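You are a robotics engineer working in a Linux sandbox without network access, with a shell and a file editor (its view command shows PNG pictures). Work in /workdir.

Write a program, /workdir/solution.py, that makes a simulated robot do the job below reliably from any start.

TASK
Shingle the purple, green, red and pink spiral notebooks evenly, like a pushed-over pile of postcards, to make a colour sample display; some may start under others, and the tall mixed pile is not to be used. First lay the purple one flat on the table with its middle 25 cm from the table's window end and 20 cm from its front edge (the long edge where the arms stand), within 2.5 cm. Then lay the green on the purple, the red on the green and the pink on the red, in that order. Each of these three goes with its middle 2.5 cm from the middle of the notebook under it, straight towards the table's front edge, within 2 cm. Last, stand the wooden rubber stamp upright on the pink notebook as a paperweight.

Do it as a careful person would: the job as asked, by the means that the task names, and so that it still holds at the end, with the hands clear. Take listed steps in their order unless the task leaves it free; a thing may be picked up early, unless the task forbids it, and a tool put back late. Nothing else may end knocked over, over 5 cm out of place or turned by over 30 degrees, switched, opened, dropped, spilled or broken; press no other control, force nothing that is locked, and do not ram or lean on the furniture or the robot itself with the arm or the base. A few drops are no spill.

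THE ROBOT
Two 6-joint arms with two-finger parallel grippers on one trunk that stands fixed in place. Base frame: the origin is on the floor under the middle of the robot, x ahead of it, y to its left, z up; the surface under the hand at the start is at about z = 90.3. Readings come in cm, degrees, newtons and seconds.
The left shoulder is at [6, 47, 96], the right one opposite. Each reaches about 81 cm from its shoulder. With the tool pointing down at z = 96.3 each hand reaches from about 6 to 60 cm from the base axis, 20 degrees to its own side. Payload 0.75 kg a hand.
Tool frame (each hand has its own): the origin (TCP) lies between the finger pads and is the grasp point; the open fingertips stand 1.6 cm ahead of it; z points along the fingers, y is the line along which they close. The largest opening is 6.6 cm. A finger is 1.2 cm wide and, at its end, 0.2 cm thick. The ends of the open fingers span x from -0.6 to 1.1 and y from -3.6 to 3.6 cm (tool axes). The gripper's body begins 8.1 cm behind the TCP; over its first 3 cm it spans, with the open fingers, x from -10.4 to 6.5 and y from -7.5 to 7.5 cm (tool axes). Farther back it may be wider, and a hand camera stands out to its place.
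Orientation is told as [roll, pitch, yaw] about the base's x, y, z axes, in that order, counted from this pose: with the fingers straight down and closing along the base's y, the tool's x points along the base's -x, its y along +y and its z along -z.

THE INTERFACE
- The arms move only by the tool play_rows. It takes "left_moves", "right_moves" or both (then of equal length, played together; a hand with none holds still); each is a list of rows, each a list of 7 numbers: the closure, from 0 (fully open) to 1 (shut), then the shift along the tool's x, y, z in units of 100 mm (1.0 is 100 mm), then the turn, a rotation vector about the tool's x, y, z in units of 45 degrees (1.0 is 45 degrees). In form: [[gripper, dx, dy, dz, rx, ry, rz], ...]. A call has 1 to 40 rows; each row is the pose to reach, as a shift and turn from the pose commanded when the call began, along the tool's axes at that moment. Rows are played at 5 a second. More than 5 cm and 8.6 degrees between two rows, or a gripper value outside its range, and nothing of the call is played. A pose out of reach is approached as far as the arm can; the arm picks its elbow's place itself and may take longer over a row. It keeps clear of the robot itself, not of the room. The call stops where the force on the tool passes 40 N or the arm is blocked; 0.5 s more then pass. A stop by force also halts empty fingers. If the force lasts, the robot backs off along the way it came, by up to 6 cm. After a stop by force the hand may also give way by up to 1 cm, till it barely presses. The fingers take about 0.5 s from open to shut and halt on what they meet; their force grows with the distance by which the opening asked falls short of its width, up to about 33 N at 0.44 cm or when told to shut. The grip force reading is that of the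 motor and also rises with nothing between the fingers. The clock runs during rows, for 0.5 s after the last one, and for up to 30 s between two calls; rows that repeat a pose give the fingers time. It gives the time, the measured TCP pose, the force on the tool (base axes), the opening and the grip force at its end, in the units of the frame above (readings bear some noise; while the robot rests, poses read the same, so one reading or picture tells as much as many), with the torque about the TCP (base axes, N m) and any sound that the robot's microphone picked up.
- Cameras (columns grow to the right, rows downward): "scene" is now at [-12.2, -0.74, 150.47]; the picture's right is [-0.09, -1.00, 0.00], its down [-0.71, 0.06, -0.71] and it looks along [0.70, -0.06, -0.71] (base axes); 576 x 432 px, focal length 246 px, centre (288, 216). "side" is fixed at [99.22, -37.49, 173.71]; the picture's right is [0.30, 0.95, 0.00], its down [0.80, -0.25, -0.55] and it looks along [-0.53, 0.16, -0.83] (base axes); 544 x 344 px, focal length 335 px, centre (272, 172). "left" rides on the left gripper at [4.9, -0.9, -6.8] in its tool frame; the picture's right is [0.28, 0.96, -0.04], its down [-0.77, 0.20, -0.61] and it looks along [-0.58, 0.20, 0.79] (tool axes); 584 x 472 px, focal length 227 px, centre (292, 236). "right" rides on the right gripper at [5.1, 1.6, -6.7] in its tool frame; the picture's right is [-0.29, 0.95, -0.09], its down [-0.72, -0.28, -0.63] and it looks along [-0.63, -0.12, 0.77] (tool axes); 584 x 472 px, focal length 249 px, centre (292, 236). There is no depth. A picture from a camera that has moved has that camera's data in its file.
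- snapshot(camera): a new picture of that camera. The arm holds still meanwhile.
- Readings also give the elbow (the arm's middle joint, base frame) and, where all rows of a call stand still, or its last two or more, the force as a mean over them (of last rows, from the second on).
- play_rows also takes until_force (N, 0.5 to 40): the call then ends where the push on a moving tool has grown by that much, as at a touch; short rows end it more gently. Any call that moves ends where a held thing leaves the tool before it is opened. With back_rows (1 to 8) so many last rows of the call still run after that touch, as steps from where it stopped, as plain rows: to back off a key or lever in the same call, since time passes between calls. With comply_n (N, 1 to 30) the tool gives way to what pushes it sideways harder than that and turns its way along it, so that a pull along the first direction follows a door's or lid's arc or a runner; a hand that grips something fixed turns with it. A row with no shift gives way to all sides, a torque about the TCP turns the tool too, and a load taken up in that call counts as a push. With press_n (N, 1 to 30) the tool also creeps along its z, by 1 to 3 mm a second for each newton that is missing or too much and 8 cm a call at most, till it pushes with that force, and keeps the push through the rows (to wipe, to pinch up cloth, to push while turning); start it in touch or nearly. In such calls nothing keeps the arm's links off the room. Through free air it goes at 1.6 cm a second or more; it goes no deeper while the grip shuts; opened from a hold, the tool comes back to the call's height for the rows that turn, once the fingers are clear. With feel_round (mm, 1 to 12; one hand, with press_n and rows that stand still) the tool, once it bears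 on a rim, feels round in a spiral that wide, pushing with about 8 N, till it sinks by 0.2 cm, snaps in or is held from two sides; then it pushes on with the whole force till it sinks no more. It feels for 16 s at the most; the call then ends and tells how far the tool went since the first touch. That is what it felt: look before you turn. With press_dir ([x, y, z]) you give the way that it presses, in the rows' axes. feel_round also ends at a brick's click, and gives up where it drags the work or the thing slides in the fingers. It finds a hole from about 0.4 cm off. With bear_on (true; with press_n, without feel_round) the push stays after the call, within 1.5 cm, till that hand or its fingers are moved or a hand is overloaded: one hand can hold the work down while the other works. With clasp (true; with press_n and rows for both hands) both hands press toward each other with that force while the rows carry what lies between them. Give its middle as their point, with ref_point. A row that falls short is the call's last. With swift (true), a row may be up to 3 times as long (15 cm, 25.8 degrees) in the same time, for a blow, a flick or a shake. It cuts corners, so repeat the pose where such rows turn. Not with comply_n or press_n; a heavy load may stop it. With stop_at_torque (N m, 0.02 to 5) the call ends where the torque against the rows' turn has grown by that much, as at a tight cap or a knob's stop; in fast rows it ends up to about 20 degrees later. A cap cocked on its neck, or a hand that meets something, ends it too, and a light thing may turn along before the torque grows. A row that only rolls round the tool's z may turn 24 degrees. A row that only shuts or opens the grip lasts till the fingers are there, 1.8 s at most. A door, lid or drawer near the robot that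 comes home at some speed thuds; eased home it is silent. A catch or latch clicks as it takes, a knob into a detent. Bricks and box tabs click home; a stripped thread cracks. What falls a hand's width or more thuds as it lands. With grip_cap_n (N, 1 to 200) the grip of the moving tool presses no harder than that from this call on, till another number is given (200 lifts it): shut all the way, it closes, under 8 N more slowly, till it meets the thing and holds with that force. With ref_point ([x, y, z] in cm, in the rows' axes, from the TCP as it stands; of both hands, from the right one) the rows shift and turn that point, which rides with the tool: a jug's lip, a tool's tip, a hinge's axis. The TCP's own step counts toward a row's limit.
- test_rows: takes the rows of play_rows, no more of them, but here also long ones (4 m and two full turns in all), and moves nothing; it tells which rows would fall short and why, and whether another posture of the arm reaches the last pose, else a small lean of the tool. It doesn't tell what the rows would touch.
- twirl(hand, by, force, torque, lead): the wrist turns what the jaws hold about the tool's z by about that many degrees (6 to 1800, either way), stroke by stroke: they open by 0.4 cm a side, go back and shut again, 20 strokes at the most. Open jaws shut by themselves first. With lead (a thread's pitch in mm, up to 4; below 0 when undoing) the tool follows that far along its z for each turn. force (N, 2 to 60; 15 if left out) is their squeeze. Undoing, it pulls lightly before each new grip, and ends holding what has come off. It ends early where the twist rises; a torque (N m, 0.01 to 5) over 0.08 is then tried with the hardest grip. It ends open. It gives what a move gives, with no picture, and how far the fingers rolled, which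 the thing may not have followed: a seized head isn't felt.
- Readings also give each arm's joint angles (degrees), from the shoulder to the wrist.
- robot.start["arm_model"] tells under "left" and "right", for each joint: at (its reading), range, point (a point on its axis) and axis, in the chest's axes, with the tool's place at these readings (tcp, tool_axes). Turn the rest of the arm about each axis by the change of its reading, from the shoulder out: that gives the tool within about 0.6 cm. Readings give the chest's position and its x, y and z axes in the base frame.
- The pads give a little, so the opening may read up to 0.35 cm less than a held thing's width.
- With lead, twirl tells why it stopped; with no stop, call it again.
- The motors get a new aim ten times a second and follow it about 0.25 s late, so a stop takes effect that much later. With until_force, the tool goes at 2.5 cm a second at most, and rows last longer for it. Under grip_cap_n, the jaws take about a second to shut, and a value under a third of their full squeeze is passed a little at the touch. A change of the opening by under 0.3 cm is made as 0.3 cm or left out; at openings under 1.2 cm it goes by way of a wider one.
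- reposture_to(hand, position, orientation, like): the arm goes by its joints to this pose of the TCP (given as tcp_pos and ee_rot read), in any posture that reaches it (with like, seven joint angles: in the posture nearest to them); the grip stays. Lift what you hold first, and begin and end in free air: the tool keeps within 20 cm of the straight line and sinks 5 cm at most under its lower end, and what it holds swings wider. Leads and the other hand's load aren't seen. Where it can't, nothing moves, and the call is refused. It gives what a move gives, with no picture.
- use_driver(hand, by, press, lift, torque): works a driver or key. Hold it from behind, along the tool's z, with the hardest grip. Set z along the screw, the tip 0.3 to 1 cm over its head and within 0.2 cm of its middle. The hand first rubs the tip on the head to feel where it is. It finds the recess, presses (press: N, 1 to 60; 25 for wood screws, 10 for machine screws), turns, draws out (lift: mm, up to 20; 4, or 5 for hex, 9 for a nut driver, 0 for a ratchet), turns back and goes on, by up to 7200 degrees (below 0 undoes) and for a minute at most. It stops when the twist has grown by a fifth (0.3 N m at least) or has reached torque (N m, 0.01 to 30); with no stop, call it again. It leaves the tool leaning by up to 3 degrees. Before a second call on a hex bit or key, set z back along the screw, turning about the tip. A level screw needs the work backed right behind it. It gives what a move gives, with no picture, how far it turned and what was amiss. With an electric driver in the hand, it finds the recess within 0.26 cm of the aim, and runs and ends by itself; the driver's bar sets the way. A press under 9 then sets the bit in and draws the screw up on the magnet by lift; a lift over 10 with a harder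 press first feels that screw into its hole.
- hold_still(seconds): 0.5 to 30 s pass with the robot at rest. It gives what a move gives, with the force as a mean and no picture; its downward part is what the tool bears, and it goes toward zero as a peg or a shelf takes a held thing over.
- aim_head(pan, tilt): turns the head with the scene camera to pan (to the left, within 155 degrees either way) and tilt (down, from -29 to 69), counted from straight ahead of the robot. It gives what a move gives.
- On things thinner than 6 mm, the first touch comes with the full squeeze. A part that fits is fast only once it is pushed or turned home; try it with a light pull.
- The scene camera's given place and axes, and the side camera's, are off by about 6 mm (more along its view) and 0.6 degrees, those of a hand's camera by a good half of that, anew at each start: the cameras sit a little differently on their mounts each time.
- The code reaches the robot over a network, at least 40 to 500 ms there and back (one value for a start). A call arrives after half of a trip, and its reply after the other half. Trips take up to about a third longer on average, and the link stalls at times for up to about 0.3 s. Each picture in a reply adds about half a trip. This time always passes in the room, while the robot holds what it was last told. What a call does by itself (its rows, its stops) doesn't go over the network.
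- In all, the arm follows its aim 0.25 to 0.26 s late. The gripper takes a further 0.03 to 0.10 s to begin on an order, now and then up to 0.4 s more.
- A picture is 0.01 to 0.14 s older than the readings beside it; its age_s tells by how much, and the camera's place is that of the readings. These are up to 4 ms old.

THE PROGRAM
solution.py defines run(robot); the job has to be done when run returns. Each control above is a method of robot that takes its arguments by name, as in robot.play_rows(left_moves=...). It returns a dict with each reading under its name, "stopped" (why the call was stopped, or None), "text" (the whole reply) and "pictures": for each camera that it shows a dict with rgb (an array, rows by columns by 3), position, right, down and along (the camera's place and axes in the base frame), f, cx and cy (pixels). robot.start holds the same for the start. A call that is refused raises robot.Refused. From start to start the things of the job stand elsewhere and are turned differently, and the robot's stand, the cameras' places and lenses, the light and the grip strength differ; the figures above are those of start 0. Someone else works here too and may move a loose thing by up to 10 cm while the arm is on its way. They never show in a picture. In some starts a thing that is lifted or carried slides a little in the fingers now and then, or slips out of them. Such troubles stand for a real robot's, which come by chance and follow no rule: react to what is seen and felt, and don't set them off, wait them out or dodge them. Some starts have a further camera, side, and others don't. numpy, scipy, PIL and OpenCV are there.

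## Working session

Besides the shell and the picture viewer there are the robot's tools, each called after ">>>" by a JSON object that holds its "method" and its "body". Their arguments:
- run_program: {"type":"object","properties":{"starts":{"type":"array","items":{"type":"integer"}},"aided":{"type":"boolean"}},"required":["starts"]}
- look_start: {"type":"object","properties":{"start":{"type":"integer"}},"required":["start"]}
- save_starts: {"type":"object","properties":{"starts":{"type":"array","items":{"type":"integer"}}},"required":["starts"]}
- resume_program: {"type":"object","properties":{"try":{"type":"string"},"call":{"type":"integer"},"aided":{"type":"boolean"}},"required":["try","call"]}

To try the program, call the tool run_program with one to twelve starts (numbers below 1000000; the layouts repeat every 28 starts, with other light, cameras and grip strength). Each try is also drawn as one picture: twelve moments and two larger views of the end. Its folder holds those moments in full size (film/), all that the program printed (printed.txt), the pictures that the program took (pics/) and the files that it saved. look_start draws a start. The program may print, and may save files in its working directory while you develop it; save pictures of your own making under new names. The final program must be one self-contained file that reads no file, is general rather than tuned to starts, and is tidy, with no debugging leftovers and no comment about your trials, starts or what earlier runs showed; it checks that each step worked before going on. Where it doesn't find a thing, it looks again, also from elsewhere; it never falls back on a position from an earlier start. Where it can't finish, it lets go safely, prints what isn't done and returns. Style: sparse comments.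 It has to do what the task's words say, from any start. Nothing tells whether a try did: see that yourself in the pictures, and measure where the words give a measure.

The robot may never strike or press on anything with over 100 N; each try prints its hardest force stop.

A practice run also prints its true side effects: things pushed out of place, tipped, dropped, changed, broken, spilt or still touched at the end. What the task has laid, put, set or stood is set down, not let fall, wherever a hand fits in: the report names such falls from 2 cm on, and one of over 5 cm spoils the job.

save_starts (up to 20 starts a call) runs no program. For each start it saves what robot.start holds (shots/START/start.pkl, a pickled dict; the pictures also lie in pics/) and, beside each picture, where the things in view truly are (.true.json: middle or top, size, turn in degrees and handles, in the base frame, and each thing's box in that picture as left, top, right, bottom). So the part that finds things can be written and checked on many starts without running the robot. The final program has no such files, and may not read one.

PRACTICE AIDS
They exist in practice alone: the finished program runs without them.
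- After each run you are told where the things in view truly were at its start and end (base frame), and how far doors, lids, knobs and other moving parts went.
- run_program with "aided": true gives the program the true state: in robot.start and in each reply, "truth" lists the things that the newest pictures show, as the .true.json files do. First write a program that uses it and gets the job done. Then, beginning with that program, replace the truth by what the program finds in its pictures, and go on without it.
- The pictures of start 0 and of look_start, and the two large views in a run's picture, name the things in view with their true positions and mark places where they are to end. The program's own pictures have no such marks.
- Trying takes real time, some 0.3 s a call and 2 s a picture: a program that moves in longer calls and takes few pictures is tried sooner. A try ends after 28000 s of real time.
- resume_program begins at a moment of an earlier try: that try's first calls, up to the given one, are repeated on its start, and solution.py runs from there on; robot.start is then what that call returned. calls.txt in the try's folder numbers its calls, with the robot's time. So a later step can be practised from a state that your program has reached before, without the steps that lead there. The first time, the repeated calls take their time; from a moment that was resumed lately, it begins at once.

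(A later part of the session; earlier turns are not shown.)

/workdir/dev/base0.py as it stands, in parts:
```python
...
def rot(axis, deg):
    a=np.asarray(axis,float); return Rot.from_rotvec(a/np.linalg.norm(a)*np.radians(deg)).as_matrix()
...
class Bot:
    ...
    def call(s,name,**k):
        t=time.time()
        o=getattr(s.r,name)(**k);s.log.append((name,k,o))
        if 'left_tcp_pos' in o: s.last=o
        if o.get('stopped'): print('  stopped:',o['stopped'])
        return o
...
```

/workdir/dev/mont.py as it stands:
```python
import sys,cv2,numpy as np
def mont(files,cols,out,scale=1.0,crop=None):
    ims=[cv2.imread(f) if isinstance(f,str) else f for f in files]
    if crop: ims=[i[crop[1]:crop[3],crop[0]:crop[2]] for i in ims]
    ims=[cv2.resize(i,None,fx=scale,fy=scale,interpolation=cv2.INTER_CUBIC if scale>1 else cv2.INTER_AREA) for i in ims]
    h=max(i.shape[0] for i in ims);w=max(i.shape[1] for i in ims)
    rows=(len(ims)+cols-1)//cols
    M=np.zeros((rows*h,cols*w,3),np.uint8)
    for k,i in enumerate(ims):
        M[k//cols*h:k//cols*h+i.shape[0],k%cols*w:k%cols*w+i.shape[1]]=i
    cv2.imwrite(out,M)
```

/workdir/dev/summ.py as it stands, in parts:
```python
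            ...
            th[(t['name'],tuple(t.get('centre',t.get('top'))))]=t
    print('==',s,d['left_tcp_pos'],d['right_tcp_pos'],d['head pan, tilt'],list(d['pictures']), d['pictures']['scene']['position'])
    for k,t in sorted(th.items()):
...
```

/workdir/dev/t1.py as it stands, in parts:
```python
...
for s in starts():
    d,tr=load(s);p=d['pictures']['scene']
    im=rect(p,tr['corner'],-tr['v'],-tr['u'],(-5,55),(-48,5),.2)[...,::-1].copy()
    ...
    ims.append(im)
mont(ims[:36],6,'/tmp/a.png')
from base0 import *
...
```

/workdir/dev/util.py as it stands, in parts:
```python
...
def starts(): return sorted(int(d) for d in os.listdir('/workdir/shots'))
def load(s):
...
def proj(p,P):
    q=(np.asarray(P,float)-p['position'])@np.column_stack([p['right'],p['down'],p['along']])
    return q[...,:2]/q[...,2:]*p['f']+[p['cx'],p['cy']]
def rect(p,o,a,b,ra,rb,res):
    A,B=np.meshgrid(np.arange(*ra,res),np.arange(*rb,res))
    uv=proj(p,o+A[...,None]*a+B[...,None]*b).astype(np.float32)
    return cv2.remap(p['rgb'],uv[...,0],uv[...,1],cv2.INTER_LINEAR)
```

>>> {"method": "run_program", "body": {"starts": [0], "aided": true}}

```text
start 0: the program crashed; ended at 98 s after 100 calls; force stops 0; side effects: none; picture: runs/005_start0/film.png
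truly, at the start (base frame, cm): spiral notebook middle [39.7, -28.6, 91.5], turned -91.0 degrees; packing table window end top [55.8, -15.6, 90.3], turned -91.0 degrees; spiral notebook middle [41.2, -28.7, 90.7], turned -91.0 degrees; spiral notebook middle [40.0, -1.6, 91.5], turned -91.0 degrees; spiral notebook middle [41.5, -1.3, 90.7], turned -91.0 degrees; rubber stamp middle [63.3, -20.6, 94.2], turned -87.0 degrees; notebook cover middle [40.0, -1.5, 91.9], turned to -0.0 degrees (shut 0.0, open 185.0); notebook cover middle [41.5, -1.5, 91.1], turned to -0.0 degrees (shut 0.0, open 185.0); notebook cover middle [39.7, -28.5, 91.9], turned to -0.0 degrees (shut 0.0, open 185.0); notebook cover middle [41.2, -28.5, 91.1], turned to -0.0 degrees (shut 0.0, open 185.0); tape end middle [38.7, -61.9, 100.9], its own corners [[34.3, -60.6, 99.2], [34.3, -63.0, 99.2], [43.0, -63.1, 102.9], [43.0, -60.7, 102.9]], 100% lying open; tape reel middle [44.0, -62.0, 97.7], turned to 0.1 degrees (shut 0.0, open 360.0); tape dispenser middle [42.0, -61.9, 94.9], turned -91.0 degrees; wire nippers middle [61.8, -48.1, 90.8], turned -94.0 degrees; nipper handle middle [60.2, -51.9, 90.8], turned to -0.0 degrees (shut 0.0, open 16.0)
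truly, at the end (base frame, cm): spiral notebook middle [58.1, -15.1, 90.7], turned -90.0 degrees; packing table window end top [55.8, -15.6, 90.3], turned -91.0 degrees; spiral notebook middle [45.7, -15.1, 90.7], turned -90.0 degrees; spiral notebook middle [40.0, -1.6, 91.5], turned -91.0 degrees; spiral notebook middle [41.5, -1.3, 90.7], turned -91.0 degrees; rubber stamp middle [65.2, -21.0, 94.2], turned -110.0 degrees; notebook cover middle [40.0, -1.5, 91.9], turned to -0.0 degrees (shut 0.0, open 185.0); notebook cover middle [41.5, -1.5, 91.1], turned to -0.0 degrees (shut 0.0, open 185.0); notebook cover middle [45.7, -15.0, 91.1], turned to -0.0 degrees (shut 0.0, open 185.0); notebook cover middle [58.1, -14.9, 91.1], turned to -0.0 degrees (shut 0.0, open 185.0)
truly, parts that move: notebook cover turns from 0 (shut) to 185 (open) degrees: -0 at the start, -0 to -0 on the way, -0 at the end; notebook cover turns from 0 (shut) to 185 (open) degrees: -0 at the start, -0 to -0 on the way, -0 at the end; notebook cover turns from 0 (shut) to 185 (open) degrees: -0 at the start, -0 to -0 on the way, -0 at the end; notebook cover turns from 0 (shut) to 185 (open) degrees: -0 at the start, -0 to -0 on the way, -0 at the end; tape reel turns from 0 (shut) to 360 (open) degrees: 0.1 at the start, 0.1 to 0.1 on the way, 0.1 at the end; nipper handle turns from 0 (shut) to 16 (open) degrees: -0 at the start, -0 to -0 on the way, -0 at the end; notebook cover turns from 0 (shut) to 185 (open) degrees: -0 at the start, -0 to -0 on the way, -0 at the end; notebook cover turns from 0 (shut) to 185 (open) degrees: -0 at the start, -0 to -0 on the way, -0 at the end
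8, 1.2], -91.0, 0) ([13.54, 10.86, 0.4], -91.0, 0) tcp [ 2.98 38.31 10.61] 0.0 [1.3, -0.3, -8.7]
  settle err [-0.04 -0.07  0.11] 1
67 gripped ([20.8, 25.48, 0.4], -98.0, 0) ([2.85, 38.38, 1.3], -91.0, 8) ([12.05, 11.18, 1.2], -91.0, 0) ([13.54, 10.86, 0.4], -91.0, 0) tcp [-3.31 38.31  2.91] 0.72 [-2.0, 9.7, -3.4]
71 lifted ([20.8, 25.48, 0.4], -98.0, 0) ([2.75, 38.68, 1.7], -91.0, 11) ([12.05, 11.18, 1.2], -91.0, 0) ([13.54, 10.86, 0.4], -91.0, 0) tcp [-3.32 38.63  3.53] 0.7 [2.7, -2.0, -10.9]
76 over ([29.6, 24.78, 0.4], -91.0, 0) ([17.9, 25.01, 3.8], -90.0, 25) ([12.05, 11.18, 1.2], -91.0, 0) ([13.54, 10.86, 0.4], -91.0, 0) tcp [12.25 25.3   6.96] 0.68 [-7.5, -11.3, 1.2]
  settle err [-0.08  0.06  0.25] 2
83 down ([30.3, 24.57, 0.4], -90.0, 0) ([18.3, 24.71, 3.2], -89.0, 25) ([12.05, 11.18, 1.2], -91.0, 0) ([13.54, 10.86, 0.4], -91.0, 0) tcp [12.71 25.06  6.35] 0.68 [-1.5, -5.4, -1.7]
85 opened ([30.3, 24.57, 0.4], -90.0, 0) ([17.8, 24.81, 1.1], -90.0, 7) ([12.05, 11.18, 1.2], -91.0, 0) ([13.54, 10.86, 0.4], -91.0, 0) tcp [13.1  25.27  5.1 ] 6.6 [-6.9, -9.2, -1.3]
88 lowered ([30.29, 24.47, 0.4], -90.0, 0) ([17.9, 24.61, 1.0], -90.0, 6) ([12.05, 11.18, 1.2], -91.0, 0) ([13.54, 10.86, 0.4], -91.0, 0) tcp [13.19 25.04  4.79] 6.6 [-1.4, 0.7, 5.8]
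91 out ([30.29, 24.47, 0.4], -90.0, 0) ([17.9, 24.61, 0.4], -90.0, 0) ([12.05, 11.18, 1.2], -91.0, 0) ([13.54, 10.86, 0.4], -91.0, 0) tcp [10.65 25.07  3.97] 6.56 [10.2, 10.6, -2.0]
98 before ([30.29, 24.47, 0.4], -90.0, 0) ([17.9, 24.61, 0.4], -90.0, 0) ([12.05, 11.18, 1.2], -91.0, 0) ([13.54, 10.86, 0.4], -91.0, 0) tcp [-7.94 25.12 10.8 ] 6.6 [1.3, 0.4, -8.0]
Traceback (most recent call last):
  File "solution.py", line 114, in run
    b.repost(h,W(p[0]+2,p[1],9),D,[40,0,0,100,0,80,40])
    ~~~~~~~~^^^^^^^^^^^^^^^^^^^^^^^^^^^^^^^^^^^^^^^^^^^
  File "solution.py", line 60, in repost
    s.call('reposture_to',**k);s.cmd[h]=(np.array(p,float),R)
    ~~~~~~^^^^^^^^^^^^^^^^^^^^
  File "solution.py", line 49, in call
    o=getattr(s.r,name)(**k);s.log.append((name,k,o))
Refused: it found no way there; nothing moved
```

```bash
cd /workdir; sed 's/ (\[12.05, 11.18.*-91.0, 0) tcp/ tcp/' runs/005_start0/printed.txt | head -16; ls runs/005_start0/pics/*.png | xargs -n1 basename | tr '\n' ' '; cat > dev/lv.py <<'E'
import sys,pickle,cv2
from mont import mont
# lv.py run cam[,cam] from to cols scale
log=pickle.load(open(f'/workdir/runs/{sys.argv[1]}/log.pkl','rb'))
ims=[]
for i,(n,k,o) in enumerate(log):
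    if int(sys.argv[3])<=i<=int(sys.argv[4]):
        for c,p in o.get('pictures',{}).items():
            if c in sys.argv[2]:
                im=p['rgb'][...,::-1].copy();cv2.putText(im,str(i),(5,25),0,.9,(0,255,255),2);ims.append(im)
mont(ims,int(sys.argv[5]),'/tmp/a.png',float(sys.argv[6]))
E
cd dev; python3 lv.py 005_start0 right 10 93 4 0.75
```

```text
3 before ([12.05, 38.18, 1.2], -91.0, 0) ([13.55, 38.26, 0.4], -91.0, 0) tcp [ 3.71 44.32 22.6 ] 6.6 [-3.8, -0.1, -4.2]
9 dragged ([2.44, 38.18, 1.2], -91.0, 0) ([4.14, 38.17, 0.4], -91.0, 0) tcp [ 3.01 38.37 10.63] 0.0 [0.8, -0.2, -8.8]
  settle err [-0.05  0.02 -0.05] 2
20 gripped ([2.94, 38.18, 2.2], -91.0, 9) ([4.14, 38.17, 0.4], -91.0, 0) tcp [-3.36 38.38  3.97] 0.7 [1.2, 4.4, -4.2]
24 lifted ([2.95, 38.28, 2.5], -90.0, 11) ([4.14, 38.17, 0.4], -91.0, 0) tcp [-3.36 38.46  4.36] 0.7 [2.0, -1.8, -11.7]
29 over ([20.51, 25.68, 3.2], -97.0, 24) ([4.14, 38.17, 0.4], -91.0, 0) tcp [14.77 25.32  6.25] 0.68 [-9.5, -10.3, 1.7]
  settle err [0.04 0.03 0.18] 2
36 down ([20.9, 25.38, 2.8], -97.0, 21) ([4.14, 38.17, 0.4], -91.0, 0) tcp [15.09 25.03  5.62] 0.7 [-8.8, -9.1, 2.6]
38 opened ([20.8, 25.48, 0.4], -98.0, 0) ([4.14, 38.17, 0.4], -91.0, 0) tcp [15.65 25.06  4.24] 6.58 [-9.1, -11.1, 1.1]
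41 lowered ([20.8, 25.48, 0.4], -98.0, 0) ([4.14, 38.17, 0.4], -91.0, 0) tcp [15.67 24.99  4.1 ] 6.58 [-6.9, -7.6, 4.1]
44 out ([20.8, 25.48, 0.4], -98.0, 0) ([4.14, 38.17, 0.4], -91.0, 0) tcp [13.58 25.05  3.94] 6.48 [14.2, 10.8, 1.4]
51 before ([20.8, 25.48, 0.4], -98.0, 0) ([4.14, 38.17, 0.4], -91.0, 0) tcp [-7.82 25.03 10.79] 6.58 [0.5, 2.4, -7.7]
57 dragged ([20.8, 25.48, 0.4], -98.0, 0) ([2.45, 38.38, 0.4], -91.0, 0) tcp [ 2.98 38.31 10.61] 0.0 [1.3, -0.3, -8.7]
  settle err [-0.04 -0.07  0.11] 1
67 gripped ([20.8, 25.48, 0.4], -98.0, 0) ([2.85, 38.38, 1.3], -91.0, 8) tcp [-3.31 38.31  2.91] 0.72 [-2.0, 9.7, -3.4]
71 lifted ([20.8, 25.48, 0.4], -98.0, 0) ([2.75, 38.68, 1.7], -91.0, 11) tcp [-3.32 38.63  3.53] 0.7 [2.7, -2.0, -10.9]
000_left.png 000_right.png 000_scene.png 000_side.png 003_side.png 007_right.png 011_side.png 015_right.png 016_scene.png 021_right.png 024_side.png 025_right.png 026_scene.png 028_side.png 029_right.png 034_side.png 035_right.png 036_scene.png 041_side.png 044_side.png 045_right.png 047_side.png 048_right.png 050_side.png 051_right.png 054_right.png 056_scene.png 057_right.png 058_side.png 061_right.png 065_side.png 069_right.png 070_scene.png 074_right.png 077_side.png 078_right.png 079_scene.png 081_side.png 082_right.png 087_side.png 088_right.png 089_scene.png 094_side.png 097_side.png 098_right.png 100_side.png 101_right.png 103_side.png 104_right.png 107_right.png 109_scene.png 110_right.png 111_side.png 
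```

View /tmp/a.png

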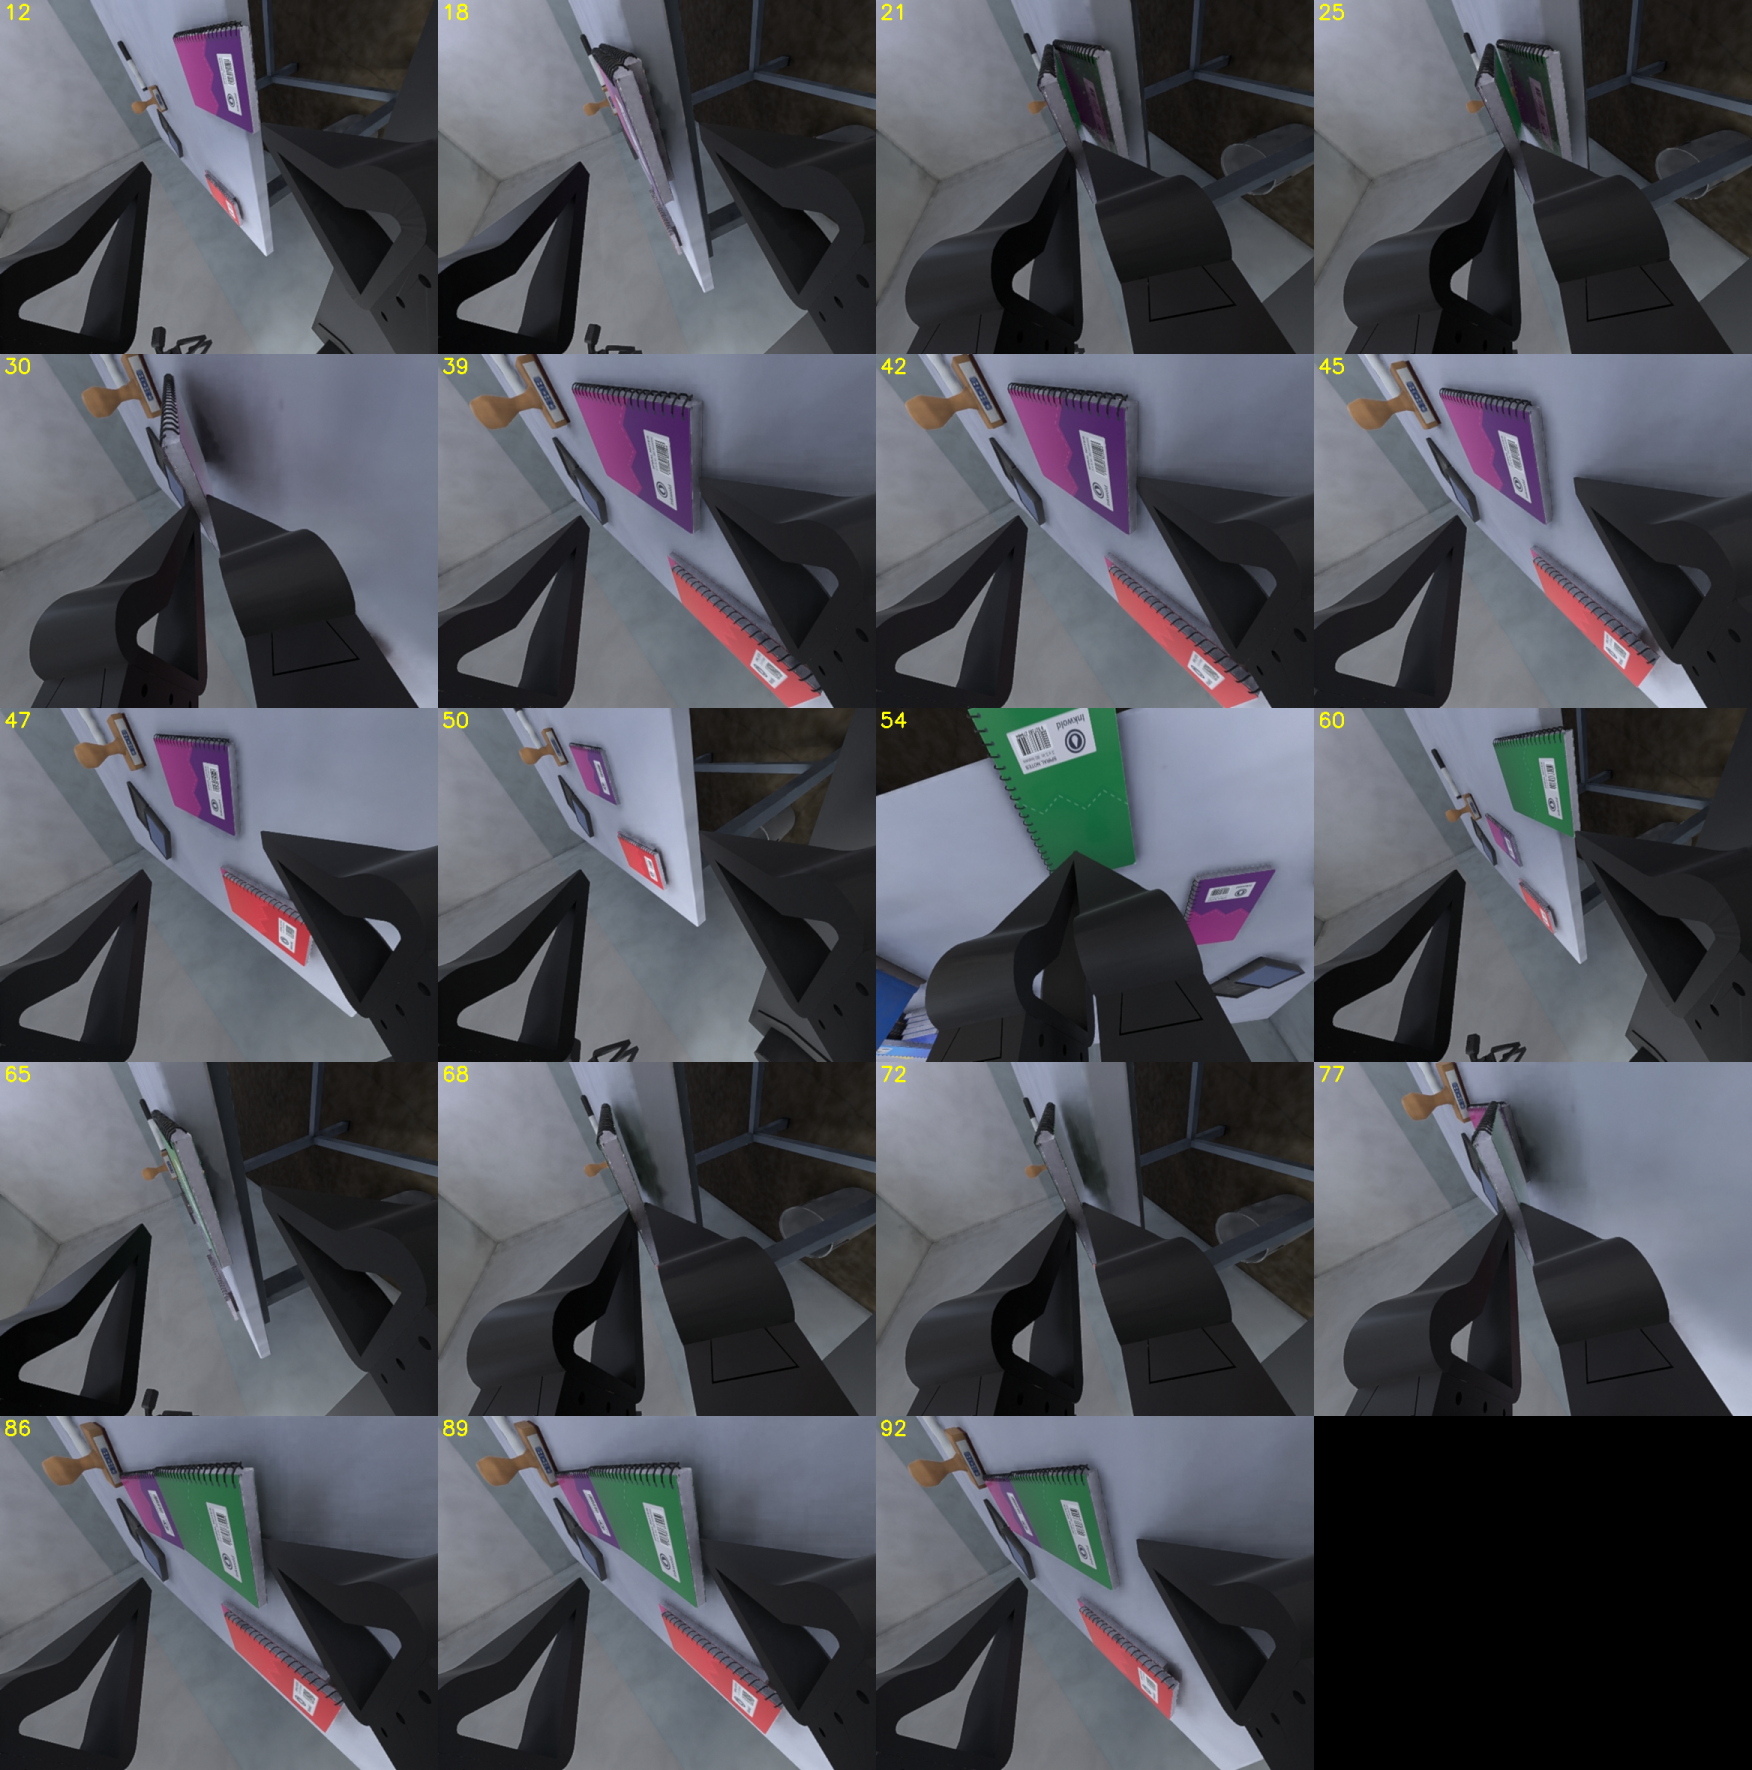

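```bash
cd /workdir/dev; cat > t2.py <<'E'
from util import *
from base0 import *
from scipy.optimize import least_squares
from scipy import ndimage as ndi
np.set_printoptions(precision=2,suppress=True,linewidth=200)
HUES={'purple':(262,330),'green':(110,175),'red':(340,375),'pink':(305,340)}
def field(p,col):
    im=cv2.GaussianBlur(p['rgb'].astype(np.float32),(0,0),.7)
    hsv=cv2.cvtColor(im/255,cv2.COLOR_RGB2HSV)
    m=(hsv[...,1]<.35)&(hsv[...,2]<.97);m&=hsv[...,2]>np.percentile(hsv[...,2][m],70)
    w=np.median(im[m],0);im=im/w*w.mean()
    hsv=cv2.cvtColor((im/255).astype(np.float32),cv2.COLOR_RGB2HSV)
    lo,hi=HUES[col];dh=np.abs((hsv[...,0]-(lo+hi)/2+180)%360-180)-(hi-lo)/2
    return np.clip(.5-dh/10,0,1)*hsv[...,1]*hsv[...,2]/(hsv[...,2]+.1), im.mean(2)/w.mean()
def edge_pts(F,a,b,reach,n=24):
    t=np.linspace(.08,.92,n)[:,None];P=a+t*(b-a);d=(b-a)/np.linalg.norm(b-a);nr=np.array([d[1],-d[0]])
    s=np.arange(-reach*1.5,reach*1.5+.1,.25)
    Q=P[:,None]+s[None,:,None]*nr
    v=ndi.map_coordinates(F,[Q[...,1],Q[...,0]],order=1,mode='nearest')
    sg=max(1,reach/6)*4
    g=-ndi.gaussian_filter1d(v,sg,axis=1,order=1,mode='nearest')*sg*2.5
    g[:,np.abs(s)>reach]=0
    i=g.argmax(1);st=g.max(1);q=Q[np.arange(n),i]
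    ok=(st>.12)&(q>3).all(1)&(q<np.array(F.shape[::-1])-4).all(1)
    return q[ok]
def fix(p,tcp,edges):
    Rc=np.column_stack([p['right'],p['down'],p['along']])
    def cam(x):
        R=Rot.from_rotvec(np.radians(x[3:])).as_matrix();M=R@Rc
        return dict(p,position=tcp+x[:3]+R@(p['position']-tcp),right=M[:,0],down=M[:,1],along=M[:,2])
    x=np.zeros(6)
    for reach in (36,24,12,6,3):
        c=cam(x);pts=[edge_pts(F,*proj(c,[A,B]),reach) for F,A,B in edges]
        def res(x):
            c=cam(x);r=[]
            for (F,A,B),q in zip(edges,pts):
                a,b=proj(c,[A,B]);d=(b-a)/np.linalg.norm(b-a);r.append((q-a)@[d[1],-d[0]])
            return np.r_[np.concatenate(r)/(reach/6),x/[1,1,1,5,5,5]]
        o=least_squares(res,x,loss='cauchy');x=o.x
    return x,cam(x),pts,o.fun[:-6]*.5
def book_edges(F,c,yaw,W=7.6,L=12.4):
    R=rot(Z,yaw);P=[c+R@[a*L/2,b*W/2,0] for a,b in((1,1),(1,-1),(-1,-1),(-1,1))]
    return [(F,P[i],P[(i+1)%4]) for i in range(4)]
def filled(F):
    return np.maximum(F,ndi.binary_erosion(ndi.binary_fill_holes(F>.2),iterations=3)*.55)
def draw(p,c,edges,pts):
    im=cv2.resize(p['rgb'][...,::-1],None,fx=2,fy=2)
    for (F,A,B),q in zip(edges,pts):
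        a,b=proj(c,[A,B])*2+.5;cv2.line(im,tuple(a.round().astype(int)),tuple(b.round().astype(int)),(0,255,255),1)
        for k in q: cv2.circle(im,tuple((k*2+.5).round().astype(int)),1,(255,255,0),-1)
    return im
if __name__=='__main__':
    ims=[]
    for s in starts():
        d,tr=load(s)
        for h,col in(('left','red'),('right','purple')):
            p=d['pictures'][h];tcp=np.array(d[h+'_tcp_pos'])
            if np.linalg.norm((tcp-tr[col])[:2])>16: continue
            F,G=field(p,col);yaw=np.degrees(np.arctan2(tr['u'][1],tr['u'][0]))
            E=book_edges(filled(F),tr[col]+.15*tr['v']+.43*Z,yaw)
            c0=tr['corner']
            w=(c0-tr[col])@tr['v']
            E.append((G,c0-(w+20)*tr['v'],c0-max(0,w-20)*tr['v']))
            if h=='left':E.append((G,c0,c0+8*tr['u']))
            x,c,pts,r=fix(p,tcp,E)
            good=(np.abs(r)<1).mean()
            if good>.75:
                print(s,h,tcp,x,'good %.2f'%good,len(r));ims.append(draw(p,c,E,pts))
    mont(ims[:6],3,'/tmp/a.png',.55)
    log=pickle.load(open('../runs/005_start0/log.pkl','rb'));d,tr=load(0);ims=[]
    for i,j,k,col in[(12,9,0,'purple'),(39,38,0,'purple'),(45,44,0,'purple'),(47,44,0,'purple'),(50,44,0,'purple'),(60,57,1,'green'),(92,91,1,'green'),(94,91,1,'green')]:
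        p=log[i][2]['pictures']['right'];tcp=np.array([o for n,a,o in log[:i] if 'right_tcp_pos' in o][-1]['right_tcp_pos'])
        t=[t for t in log[j][2]['truth'] if t['name']=='spiral notebook'][k]
        F,G=field(p,col);E=book_edges(filled(F),t['centre']+.15*tr['v']+.4*Z,t['yaw']+90.3)
        x,c,pts,r=fix(p,tcp,E);print(i,tcp,x,(np.abs(r)<1).mean());ims.append(draw(p,c,E,pts)[:600,250:850])
    mont(ims,4,'/tmp/b.png',.8)
E
python3 t2.py
```

```text
0 left [ 28.94   2.48 106.81] [ 0.55 -0.68  0.61  4.48 -0.93  0.93] good 0.79 128
0 right [ 31.31 -34.68 112.9 ] [-1.28 -0.06 -0.16  1.29 -5.22  1.67] good 0.91 102
1 left [ 28.87   2.91 106.93] [ 0.07 -0.34 -0.42  1.27  1.34 -1.29] good 1.00 144
1 right [ 30.38 -18.17 107.19] [-0.04 -0.03  0.1  -1.86 -3.78  0.93] good 1.00 119
2 left [ 28.46   5.85 107.06] [ 0.22 -0.81  0.18 -2.72  2.92  0.48] good 0.99 137
2 right [ 33.23 -25.44 107.15] [-0.85  0.64  0.45  2.56 -0.59 -0.77] good 0.98 108
3 right [ 27.88 -31.23 116.8 ] [ 0.25 -0.3  -0.29 -3.65 -1.52  0.86] good 1.00 118
4 right [ 27.84 -21.91 113.55] [-0.69  0.43 -3.16 -2.73 -4.65  2.62] good 0.80 120
5 left [ 28.8    3.85 106.98] [-0.3  -1.31 -1.36  1.67 -3.06  3.38] good 1.00 143
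5 right [ 29.52 -19.59 111.42] [-0.89  0.31 -0.73 -1.18 -4.05 -1.07] good 0.90 120
6 left [ 28.91   2.27 105.96] [ 0.01 -1.24 -0.64  4.07 -1.91 -3.63] good 0.97 144
6 right [ 30.99 -28.17 117.36] [-0.7  -0.16  0.18 -2.3   0.73 -1.8 ] good 1.00 120
7 left [ 34.28  24.02 106.86] [-0.57 -0.71 -0.51  2.2  -0.57 -1.54] good 0.94 144
7 right [ 28.18  -6.74 106.73] [ 0.38  0.16 -3.42  0.74 -8.18  3.85] good 0.91 99
8 left [ 28.81   3.28 107.16] [ 0.6   0.99  0.18  0.79  3.92 -0.77] good 1.00 122
8 right [ 37.05 -42.03 107.43] [ 0.27  0.22  0.25  3.21 -1.35  2.16] good 1.00 48
9 left [ 29.04   0.83 105.67] [-0.86 -1.    0.36 -3.49  2.25  0.91] good 1.00 139
9 right [ 40.62 -32.58 105.69] [-0.11 -0.36  0.14 -0.56  0.47  0.08] good 0.95 42
10 left [ 28.97   1.29 106.36] [ 0.55  0.49 -0.35  2.22  0.6  -0.5 ] good 0.84 142
10 right [ 31.71 -27.35 114.96] [-0.45  0.35  0.61 -0.21  0.99 -0.22] good 1.00 107
11 left [ 28.77   3.65 105.62] [ 0.54 -1.59 -0.02  3.6  -2.81 -1.5 ] good 0.82 136
11 right [ 38.04 -36.09 111.01] [ 0.1   0.37  0.59 -3.38 -2.3  -2.53] good 1.00 98
12 left [ 27.99   7.8  109.85] [ 1.02 -1.14 -0.98  5.91  0.3  -5.07] good 0.87 141
13 left [ 29.06   0.29 105.73] [ 0.19 -0.77 -1.21  1.74 -1.14 -2.88] good 0.98 144
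13 right [ 41.76 -30.25 105.98] [ 1.5  -2.16 -2.64 12.64  3.04  2.3 ] good 0.82 56
14 left [ 27.78   8.53 106.24] [ 0.65 -0.24 -0.09  2.58  2.36  2.5 ] good 0.80 132
14 right [ 36.01 -21.25 106.27] [-0.41  0.48  0.06  1.16 -1.03 -2.71] good 0.97 99
15 left [ 28.21   6.94 106.28] [-0.45  0.22  0.3  -1.29  2.05  1.26] good 1.00 144
15 right [ 25.98 -12.87 109.6 ] [-0.58  0.45 -1.15 -2.42 -4.45 -0.62] good 0.82 120
16 left [ 28.97   1.45 106.76] [-0.65 -1.27 -0.6   1.74 -2.44 -3.28] good 1.00 144
16 right [ 39.36 -36.64 109.86] [ 0.23 -0.08 -0.18  0.01 -0.39  1.11] good 1.00 62
17 left [ 28.3    6.5  108.72] [ 0.63 -1.47 -0.77  2.3  -0.92  0.21] good 0.83 144
17 right [ 30.79 -17.52 105.74] [-1.22  0.91 -1.12 -1.88 -3.94  0.79] good 0.88 120
18 left [ 33.07  12.82 105.79] [ 0.44 -0.54 -0.62 -1.22 -2.99 -0.19] good 1.00 55
18 right [ 31.04 -17.02 105.77] [-0.04  0.82  0.64 -1.13 -3.72  2.54] good 0.97 101
19 left [ 29.02   1.66 106.18] [-0.44 -1.5  -0.82  5.87 -4.78  3.47] good 0.83 133
19 right [ 27.37 -22.51 113.37] [-0.11  0.81 -0.76 -1.03 -3.61 -2.55] good 0.97 120
20 left [ 28.     7.69 107.93] [ 2.27 -0.32 -1.3   7.47 -4.41  0.73] good 0.83 144
20 right [ 36.25 -20.94 105.77] [-0.7   0.63  0.54  1.25 -0.26 -0.82] good 0.98 93
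21 left [ 32.11  15.   105.88] [ 0.38 -0.54 -0.65 -2.36  0.06 -0.63] good 1.00 48
21 right [ 26.72 -11.3  109.66] [ 0.24  0.24 -0.45 -2.15 -3.78  1.45] good 1.00 108
22 left [ 28.96   2.04 106.94] [-0.4  -0.96 -0.12 -1.97  0.32  0.52] good 1.00 144
22 right [ 28.38 -21.36 113.34] [-1.    0.66 -0.24  3.21  1.46 -1.89] good 1.00 114
23 left [ 28.95   2.66 106.56] [ 1.49 -0.66  0.28  2.21  2.66 -3.44] good 0.85 121
23 right [ 31.9  -32.28 114.77] [-0.65 -0.04 -1.2  -0.48 -4.33 -0.49] good 0.98 120
24 left [ 29.     0.31 106.39] [ 0.13 -0.99 -0.87  4.15  1.02  2.84] good 0.90 136
24 right [ 29.57 -35.57 119.01] [-0.35  1.1   0.43 -1.88 -4.44  0.56] good 0.93 111
25 left [ 27.06  10.6  107.29] [ 0.78 -0.32 -0.18  3.53 -3.14 -3.95] good 1.00 129
25 right [ 31.46 -16.29 110.84] [-0.18  0.39  0.26 -1.1  -0.66 -1.72] good 0.98 94
26 left [ 28.98   2.09 106.44] [-0.26 -0.43  0.08 -1.22  1.53 -0.63] good 0.97 141
26 right [ 28.49 -21.08 112.9 ] [-1.07  1.3  -0.6  -0.73 -4.3   3.4 ] good 0.96 119
27 left [ 28.18   7.06 106.7 ] [-0.07 -1.03 -0.14  1.55  0.31  2.41] good 0.98 134
27 right [ 29.38 -19.83 114.5 ] [-1.07  0.4  -0.5   0.   -4.65 -0.33] good 0.99 113
28 left [ 28.95   2.1  106.8 ] [ 0.41 -1.16 -0.85  5.77 -1.83  1.96] good 0.76 131
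28 right [ 30.66 -28.48 109.56] [-1.01  1.15 -0.57 -0.   -4.83  1.54] good 0.92 117
57 left [ 28.7    4.45 106.97] [ 0.32 -0.06 -0.49  1.09  2.02 -1.54] good 1.00 144
57 right [ 27.42 -22.47 114.09] [ 0.02 -0.04 -0.84 -0.88 -4.16  1.4 ] good 0.86 111
86 left [ 28.95   2.58 106.97] [-0.52 -0.39  0.54 -3.48  2.68 -0.5 ] good 0.99 144
86 right [ 34.36 -23.93 107.06] [-0.37  0.78 -0.31  3.24 -1.63 -0.73] good 0.97 96
115 right [ 30.5  -34.62 112.2 ] [ 0.28 -0.36  0.02 -3.74 -1.02  1.01] good 0.99 91
144 left [ 29.05   1.13 107.45] [ 1.04 -0.88 -0.27  2.17 -0.39  2.75] good 0.83 144
144 right [ 27.5  -22.34 116.08] [-0.88  0.58 -3.71 -3.31 -5.64  2.67] good 0.80 119
1013 left [ 28.92   2.83 106.97] [-0.06 -1.3  -1.03  1.51 -1.95  2.71] good 0.99 144
1013 right [ 40.05 -37.97 110.12] [ 0.19 -0.18  0.06 -0.13  1.14 -1.18] good 0.97 66
2022 left [ 29.02   0.89 105.93] [-0.48 -1.17 -0.9   3.93 -3.01 -3.15] good 0.95 144
2022 right [ 32.02 -34.01 113.91] [-1.32 -0.56 -0.14  0.02  0.88 -2.12] good 0.93 103
3031 left [ 28.32  21.36 114.62] [ 1.45 -0.67 -0.66  0.79  2.1  -1.79] good 0.81 144
40040 left [ 29.05   0.6  106.77] [-0.08 -0.21 -0.42  3.33 -2.36  1.45] good 0.87 136
40040 right [ 29.52 -29.71 114.13] [-1.09  0.2  -0.32  0.1  -4.26  1.24] good 0.98 120
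50049 left [ 28.99   1.41 105.74] [-0.54 -0.84 -0.89  2.36 -1.42 -2.89] good 0.96 141
50049 right [ 33.92 -33.92 114.12] [ 0.06  0.62  0.66  0.66 -1.11  0.58] good 0.91 89
600058 left [ 27.82   8.44 105.76] [ 0.12 -1.35 -0.87  0.66 -4.14 -0.06] good 1.00 109
600058 right [ 35.74 -21.75 105.8 ] [ 0.65  0.54 -0.6  -0.5  -2.54  3.12] good 1.00 63
700067 left [ 28.94   2.08 105.59] [ 0.46 -1.74 -1.7   5.82 -4.86 -0.43] good 0.82 140
700067 right [ 34.25 -23.99 109.14] [ 0.04 -0.03 -0.33 -2.11 -4.88 -2.05] good 0.96 105
12 [ 19.64 -28.35  98.94] [-1.54  0.38 -0.02 -0.55  0.69  3.11] 0.9791666666666666
39 [ 43.45 -15.52  94.54] [-1.59  0.38  0.41 -0.24  0.9   3.76] 0.8229166666666666
45 [ 41.38 -15.49  94.24] [-1.93  0.31  0.46 -0.45  0.16  3.37] 0.84375
47 [ 36.72 -15.38  98.81] [-1.51  0.41  0.33 -0.27 -0.2   3.49] 0.875
50 [ 19.98 -15.23 101.09] [-3.22 -0.22  0.15 -0.03 -0.58  4.08] 0.8229166666666666
60 [ 19.61 -28.54  98.91] [-1.46  0.31 -0.04 -0.44  0.52  3.22] 0.9166666666666666
92 [ 38.45 -15.48  94.27] [-1.68  0.39  0.25 -0.5  -0.65  3.68] 0.9270833333333334
94 [ 34.04 -15.51  99.46] [-1.44  0.34  0.28 -0.33 -0.24  3.96] 0.96875
```

View /tmp/b.png

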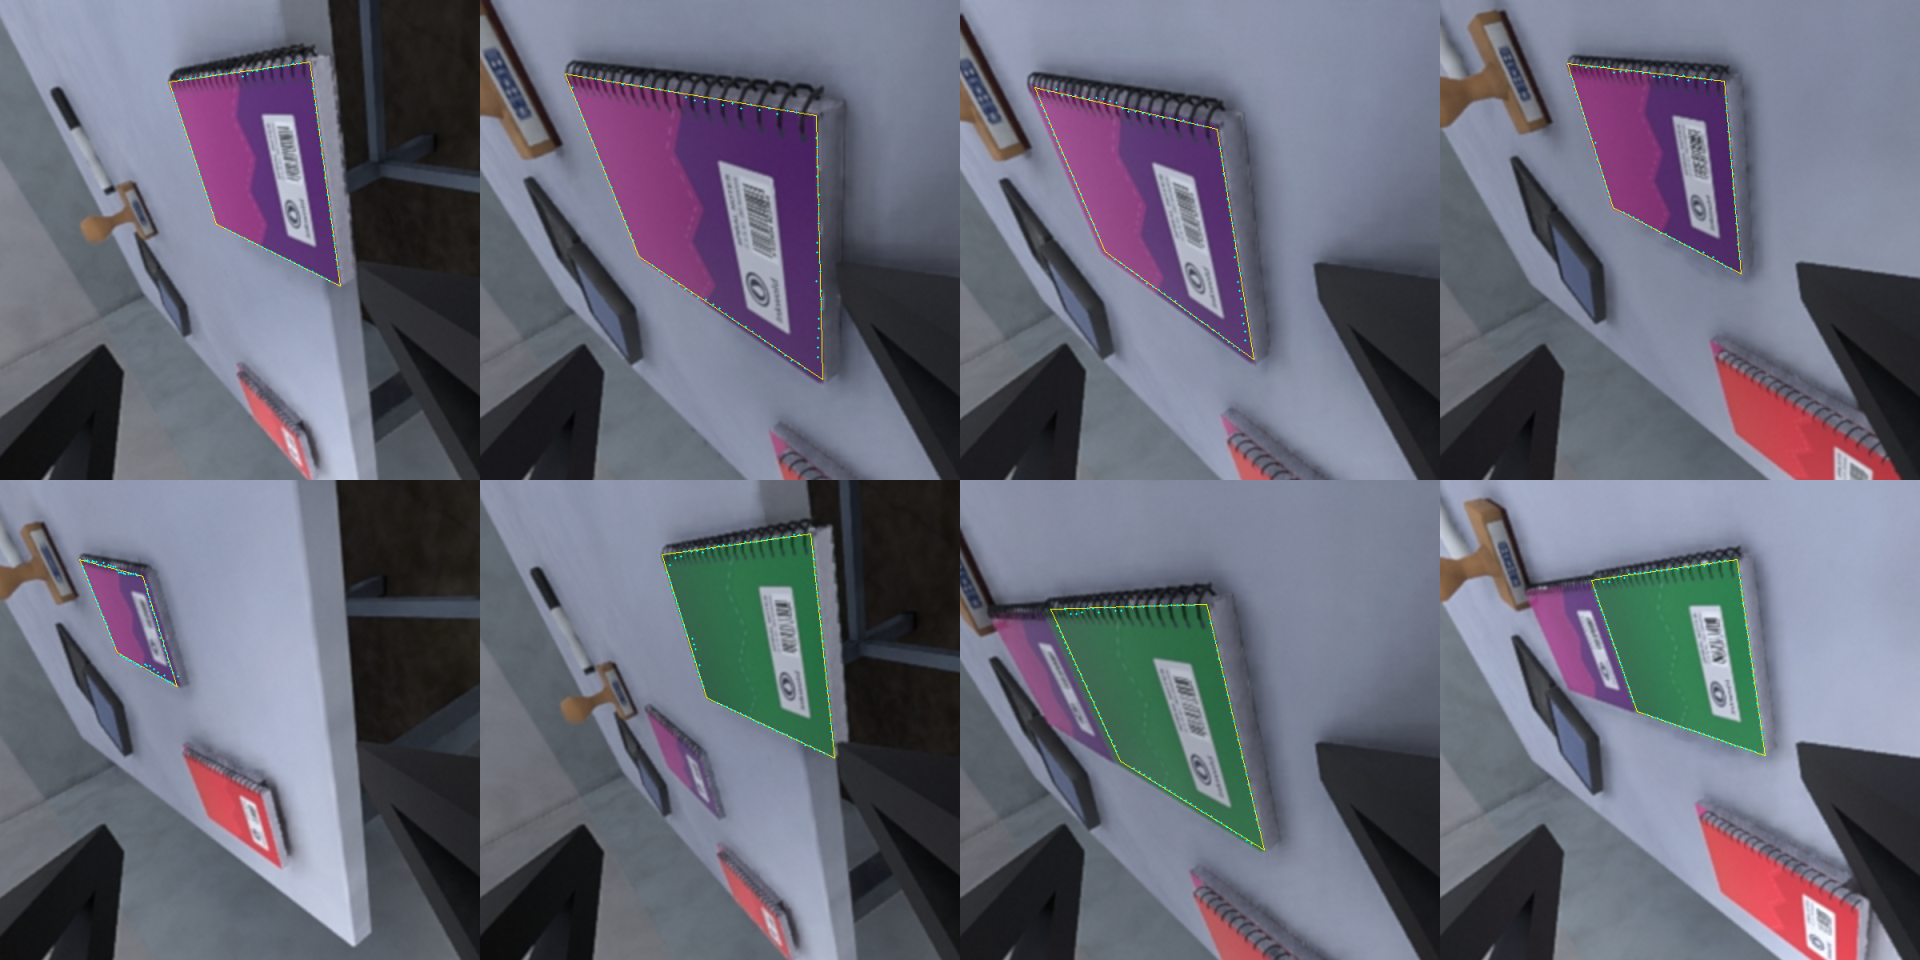

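```bash
cd /workdir/dev; cat > t3.py <<'E'
from t2 import *
# rectified covers from hand pictures whose pose is pinned by the table edges and both piles
def rgb_pts(im,a,b,reach,n=24):
    t=np.linspace(.1,.9,n)[:,None];P=a+t*(b-a);d=(b-a)/np.linalg.norm(b-a);nr=np.array([d[1],-d[0]])
    s=np.arange(-reach-2,reach+2.1,.25);Q=P[:,None]+s[None,:,None]*nr
    v=np.stack([ndi.map_coordinates(im[...,k],[Q[...,1],Q[...,0]],order=1,mode='nearest') for k in range(3)],-1)
    dv=v[:,:6].mean(1)-v[:,-6:].mean(1);st=np.linalg.norm(dv,axis=1)
    g=-ndi.gaussian_filter1d((v*dv[:,None]).sum(-1),3,axis=1,order=1,mode='nearest');g[:,np.abs(s)>reach]=0
    q=Q[np.arange(n),g.argmax(1)]
    return q[(st>30)&(q>3).all(1)&(q<np.array(im.shape[1::-1])-4).all(1)]
ims=[]
for s,h,col in [(1,'left','red'),(15,'left','red'),(57,'left','red'),(1,'right','purple'),(26,'left','red'),(86,'left','red')]:
    d,tr=load(s);p=d['pictures'][h];tcp=np.array(d[h+'_tcp_pos'])
    F,G=field(p,col);yaw=np.degrees(np.arctan2(tr['u'][1],tr['u'][0]));o=tr[col]+.15*tr['v']+.43*Z
    E=book_edges(filled(F),o,yaw,7.3,12.1);c0=tr['corner'];w=(c0-tr[col])@tr['v']
    E.append((G,c0-(w+20)*tr['v'],c0-max(0,w-20)*tr['v']))
    if h=='left':E.append((G,c0,c0+8*tr['u']));E.append((G,c0+30*tr['u'],c0+65*tr['u']))
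    x,c,pts,r=fix(p,tcp,E);print(x)
    im=rect(c,o,-tr['v'],-tr['u'],(-5,5),(-8,8),.02)[...,::-1].copy()
    for k in range(-8,9):
        cv2.line(im,(0,400+50*k),(500,400+50*k),(0,255,255) if k==0 else (90,90,90),1);cv2.line(im,(250+50*k,0),(250+50*k,800),(0,255,255) if k==0 else (90,90,90),1)
    ims.append(im)
mont(ims[:4],4,'/tmp/a.png')
E
python3 t3.py
```

```text
[ 0.35  0.17 -0.26 -0.16  2.32 -1.42]
[-0.65  0.31  0.   -1.06  1.43  1.27]
[ 0.39  0.17 -0.61  0.67  2.2  -1.59]
[ 0.67 -0.62  0.52 -0.09 -1.38  1.01]
[-0.19 -0.11 -0.01 -1.81  1.76 -0.57]
[-0.82 -0.27  0.17 -3.19  1.67 -0.52]
```

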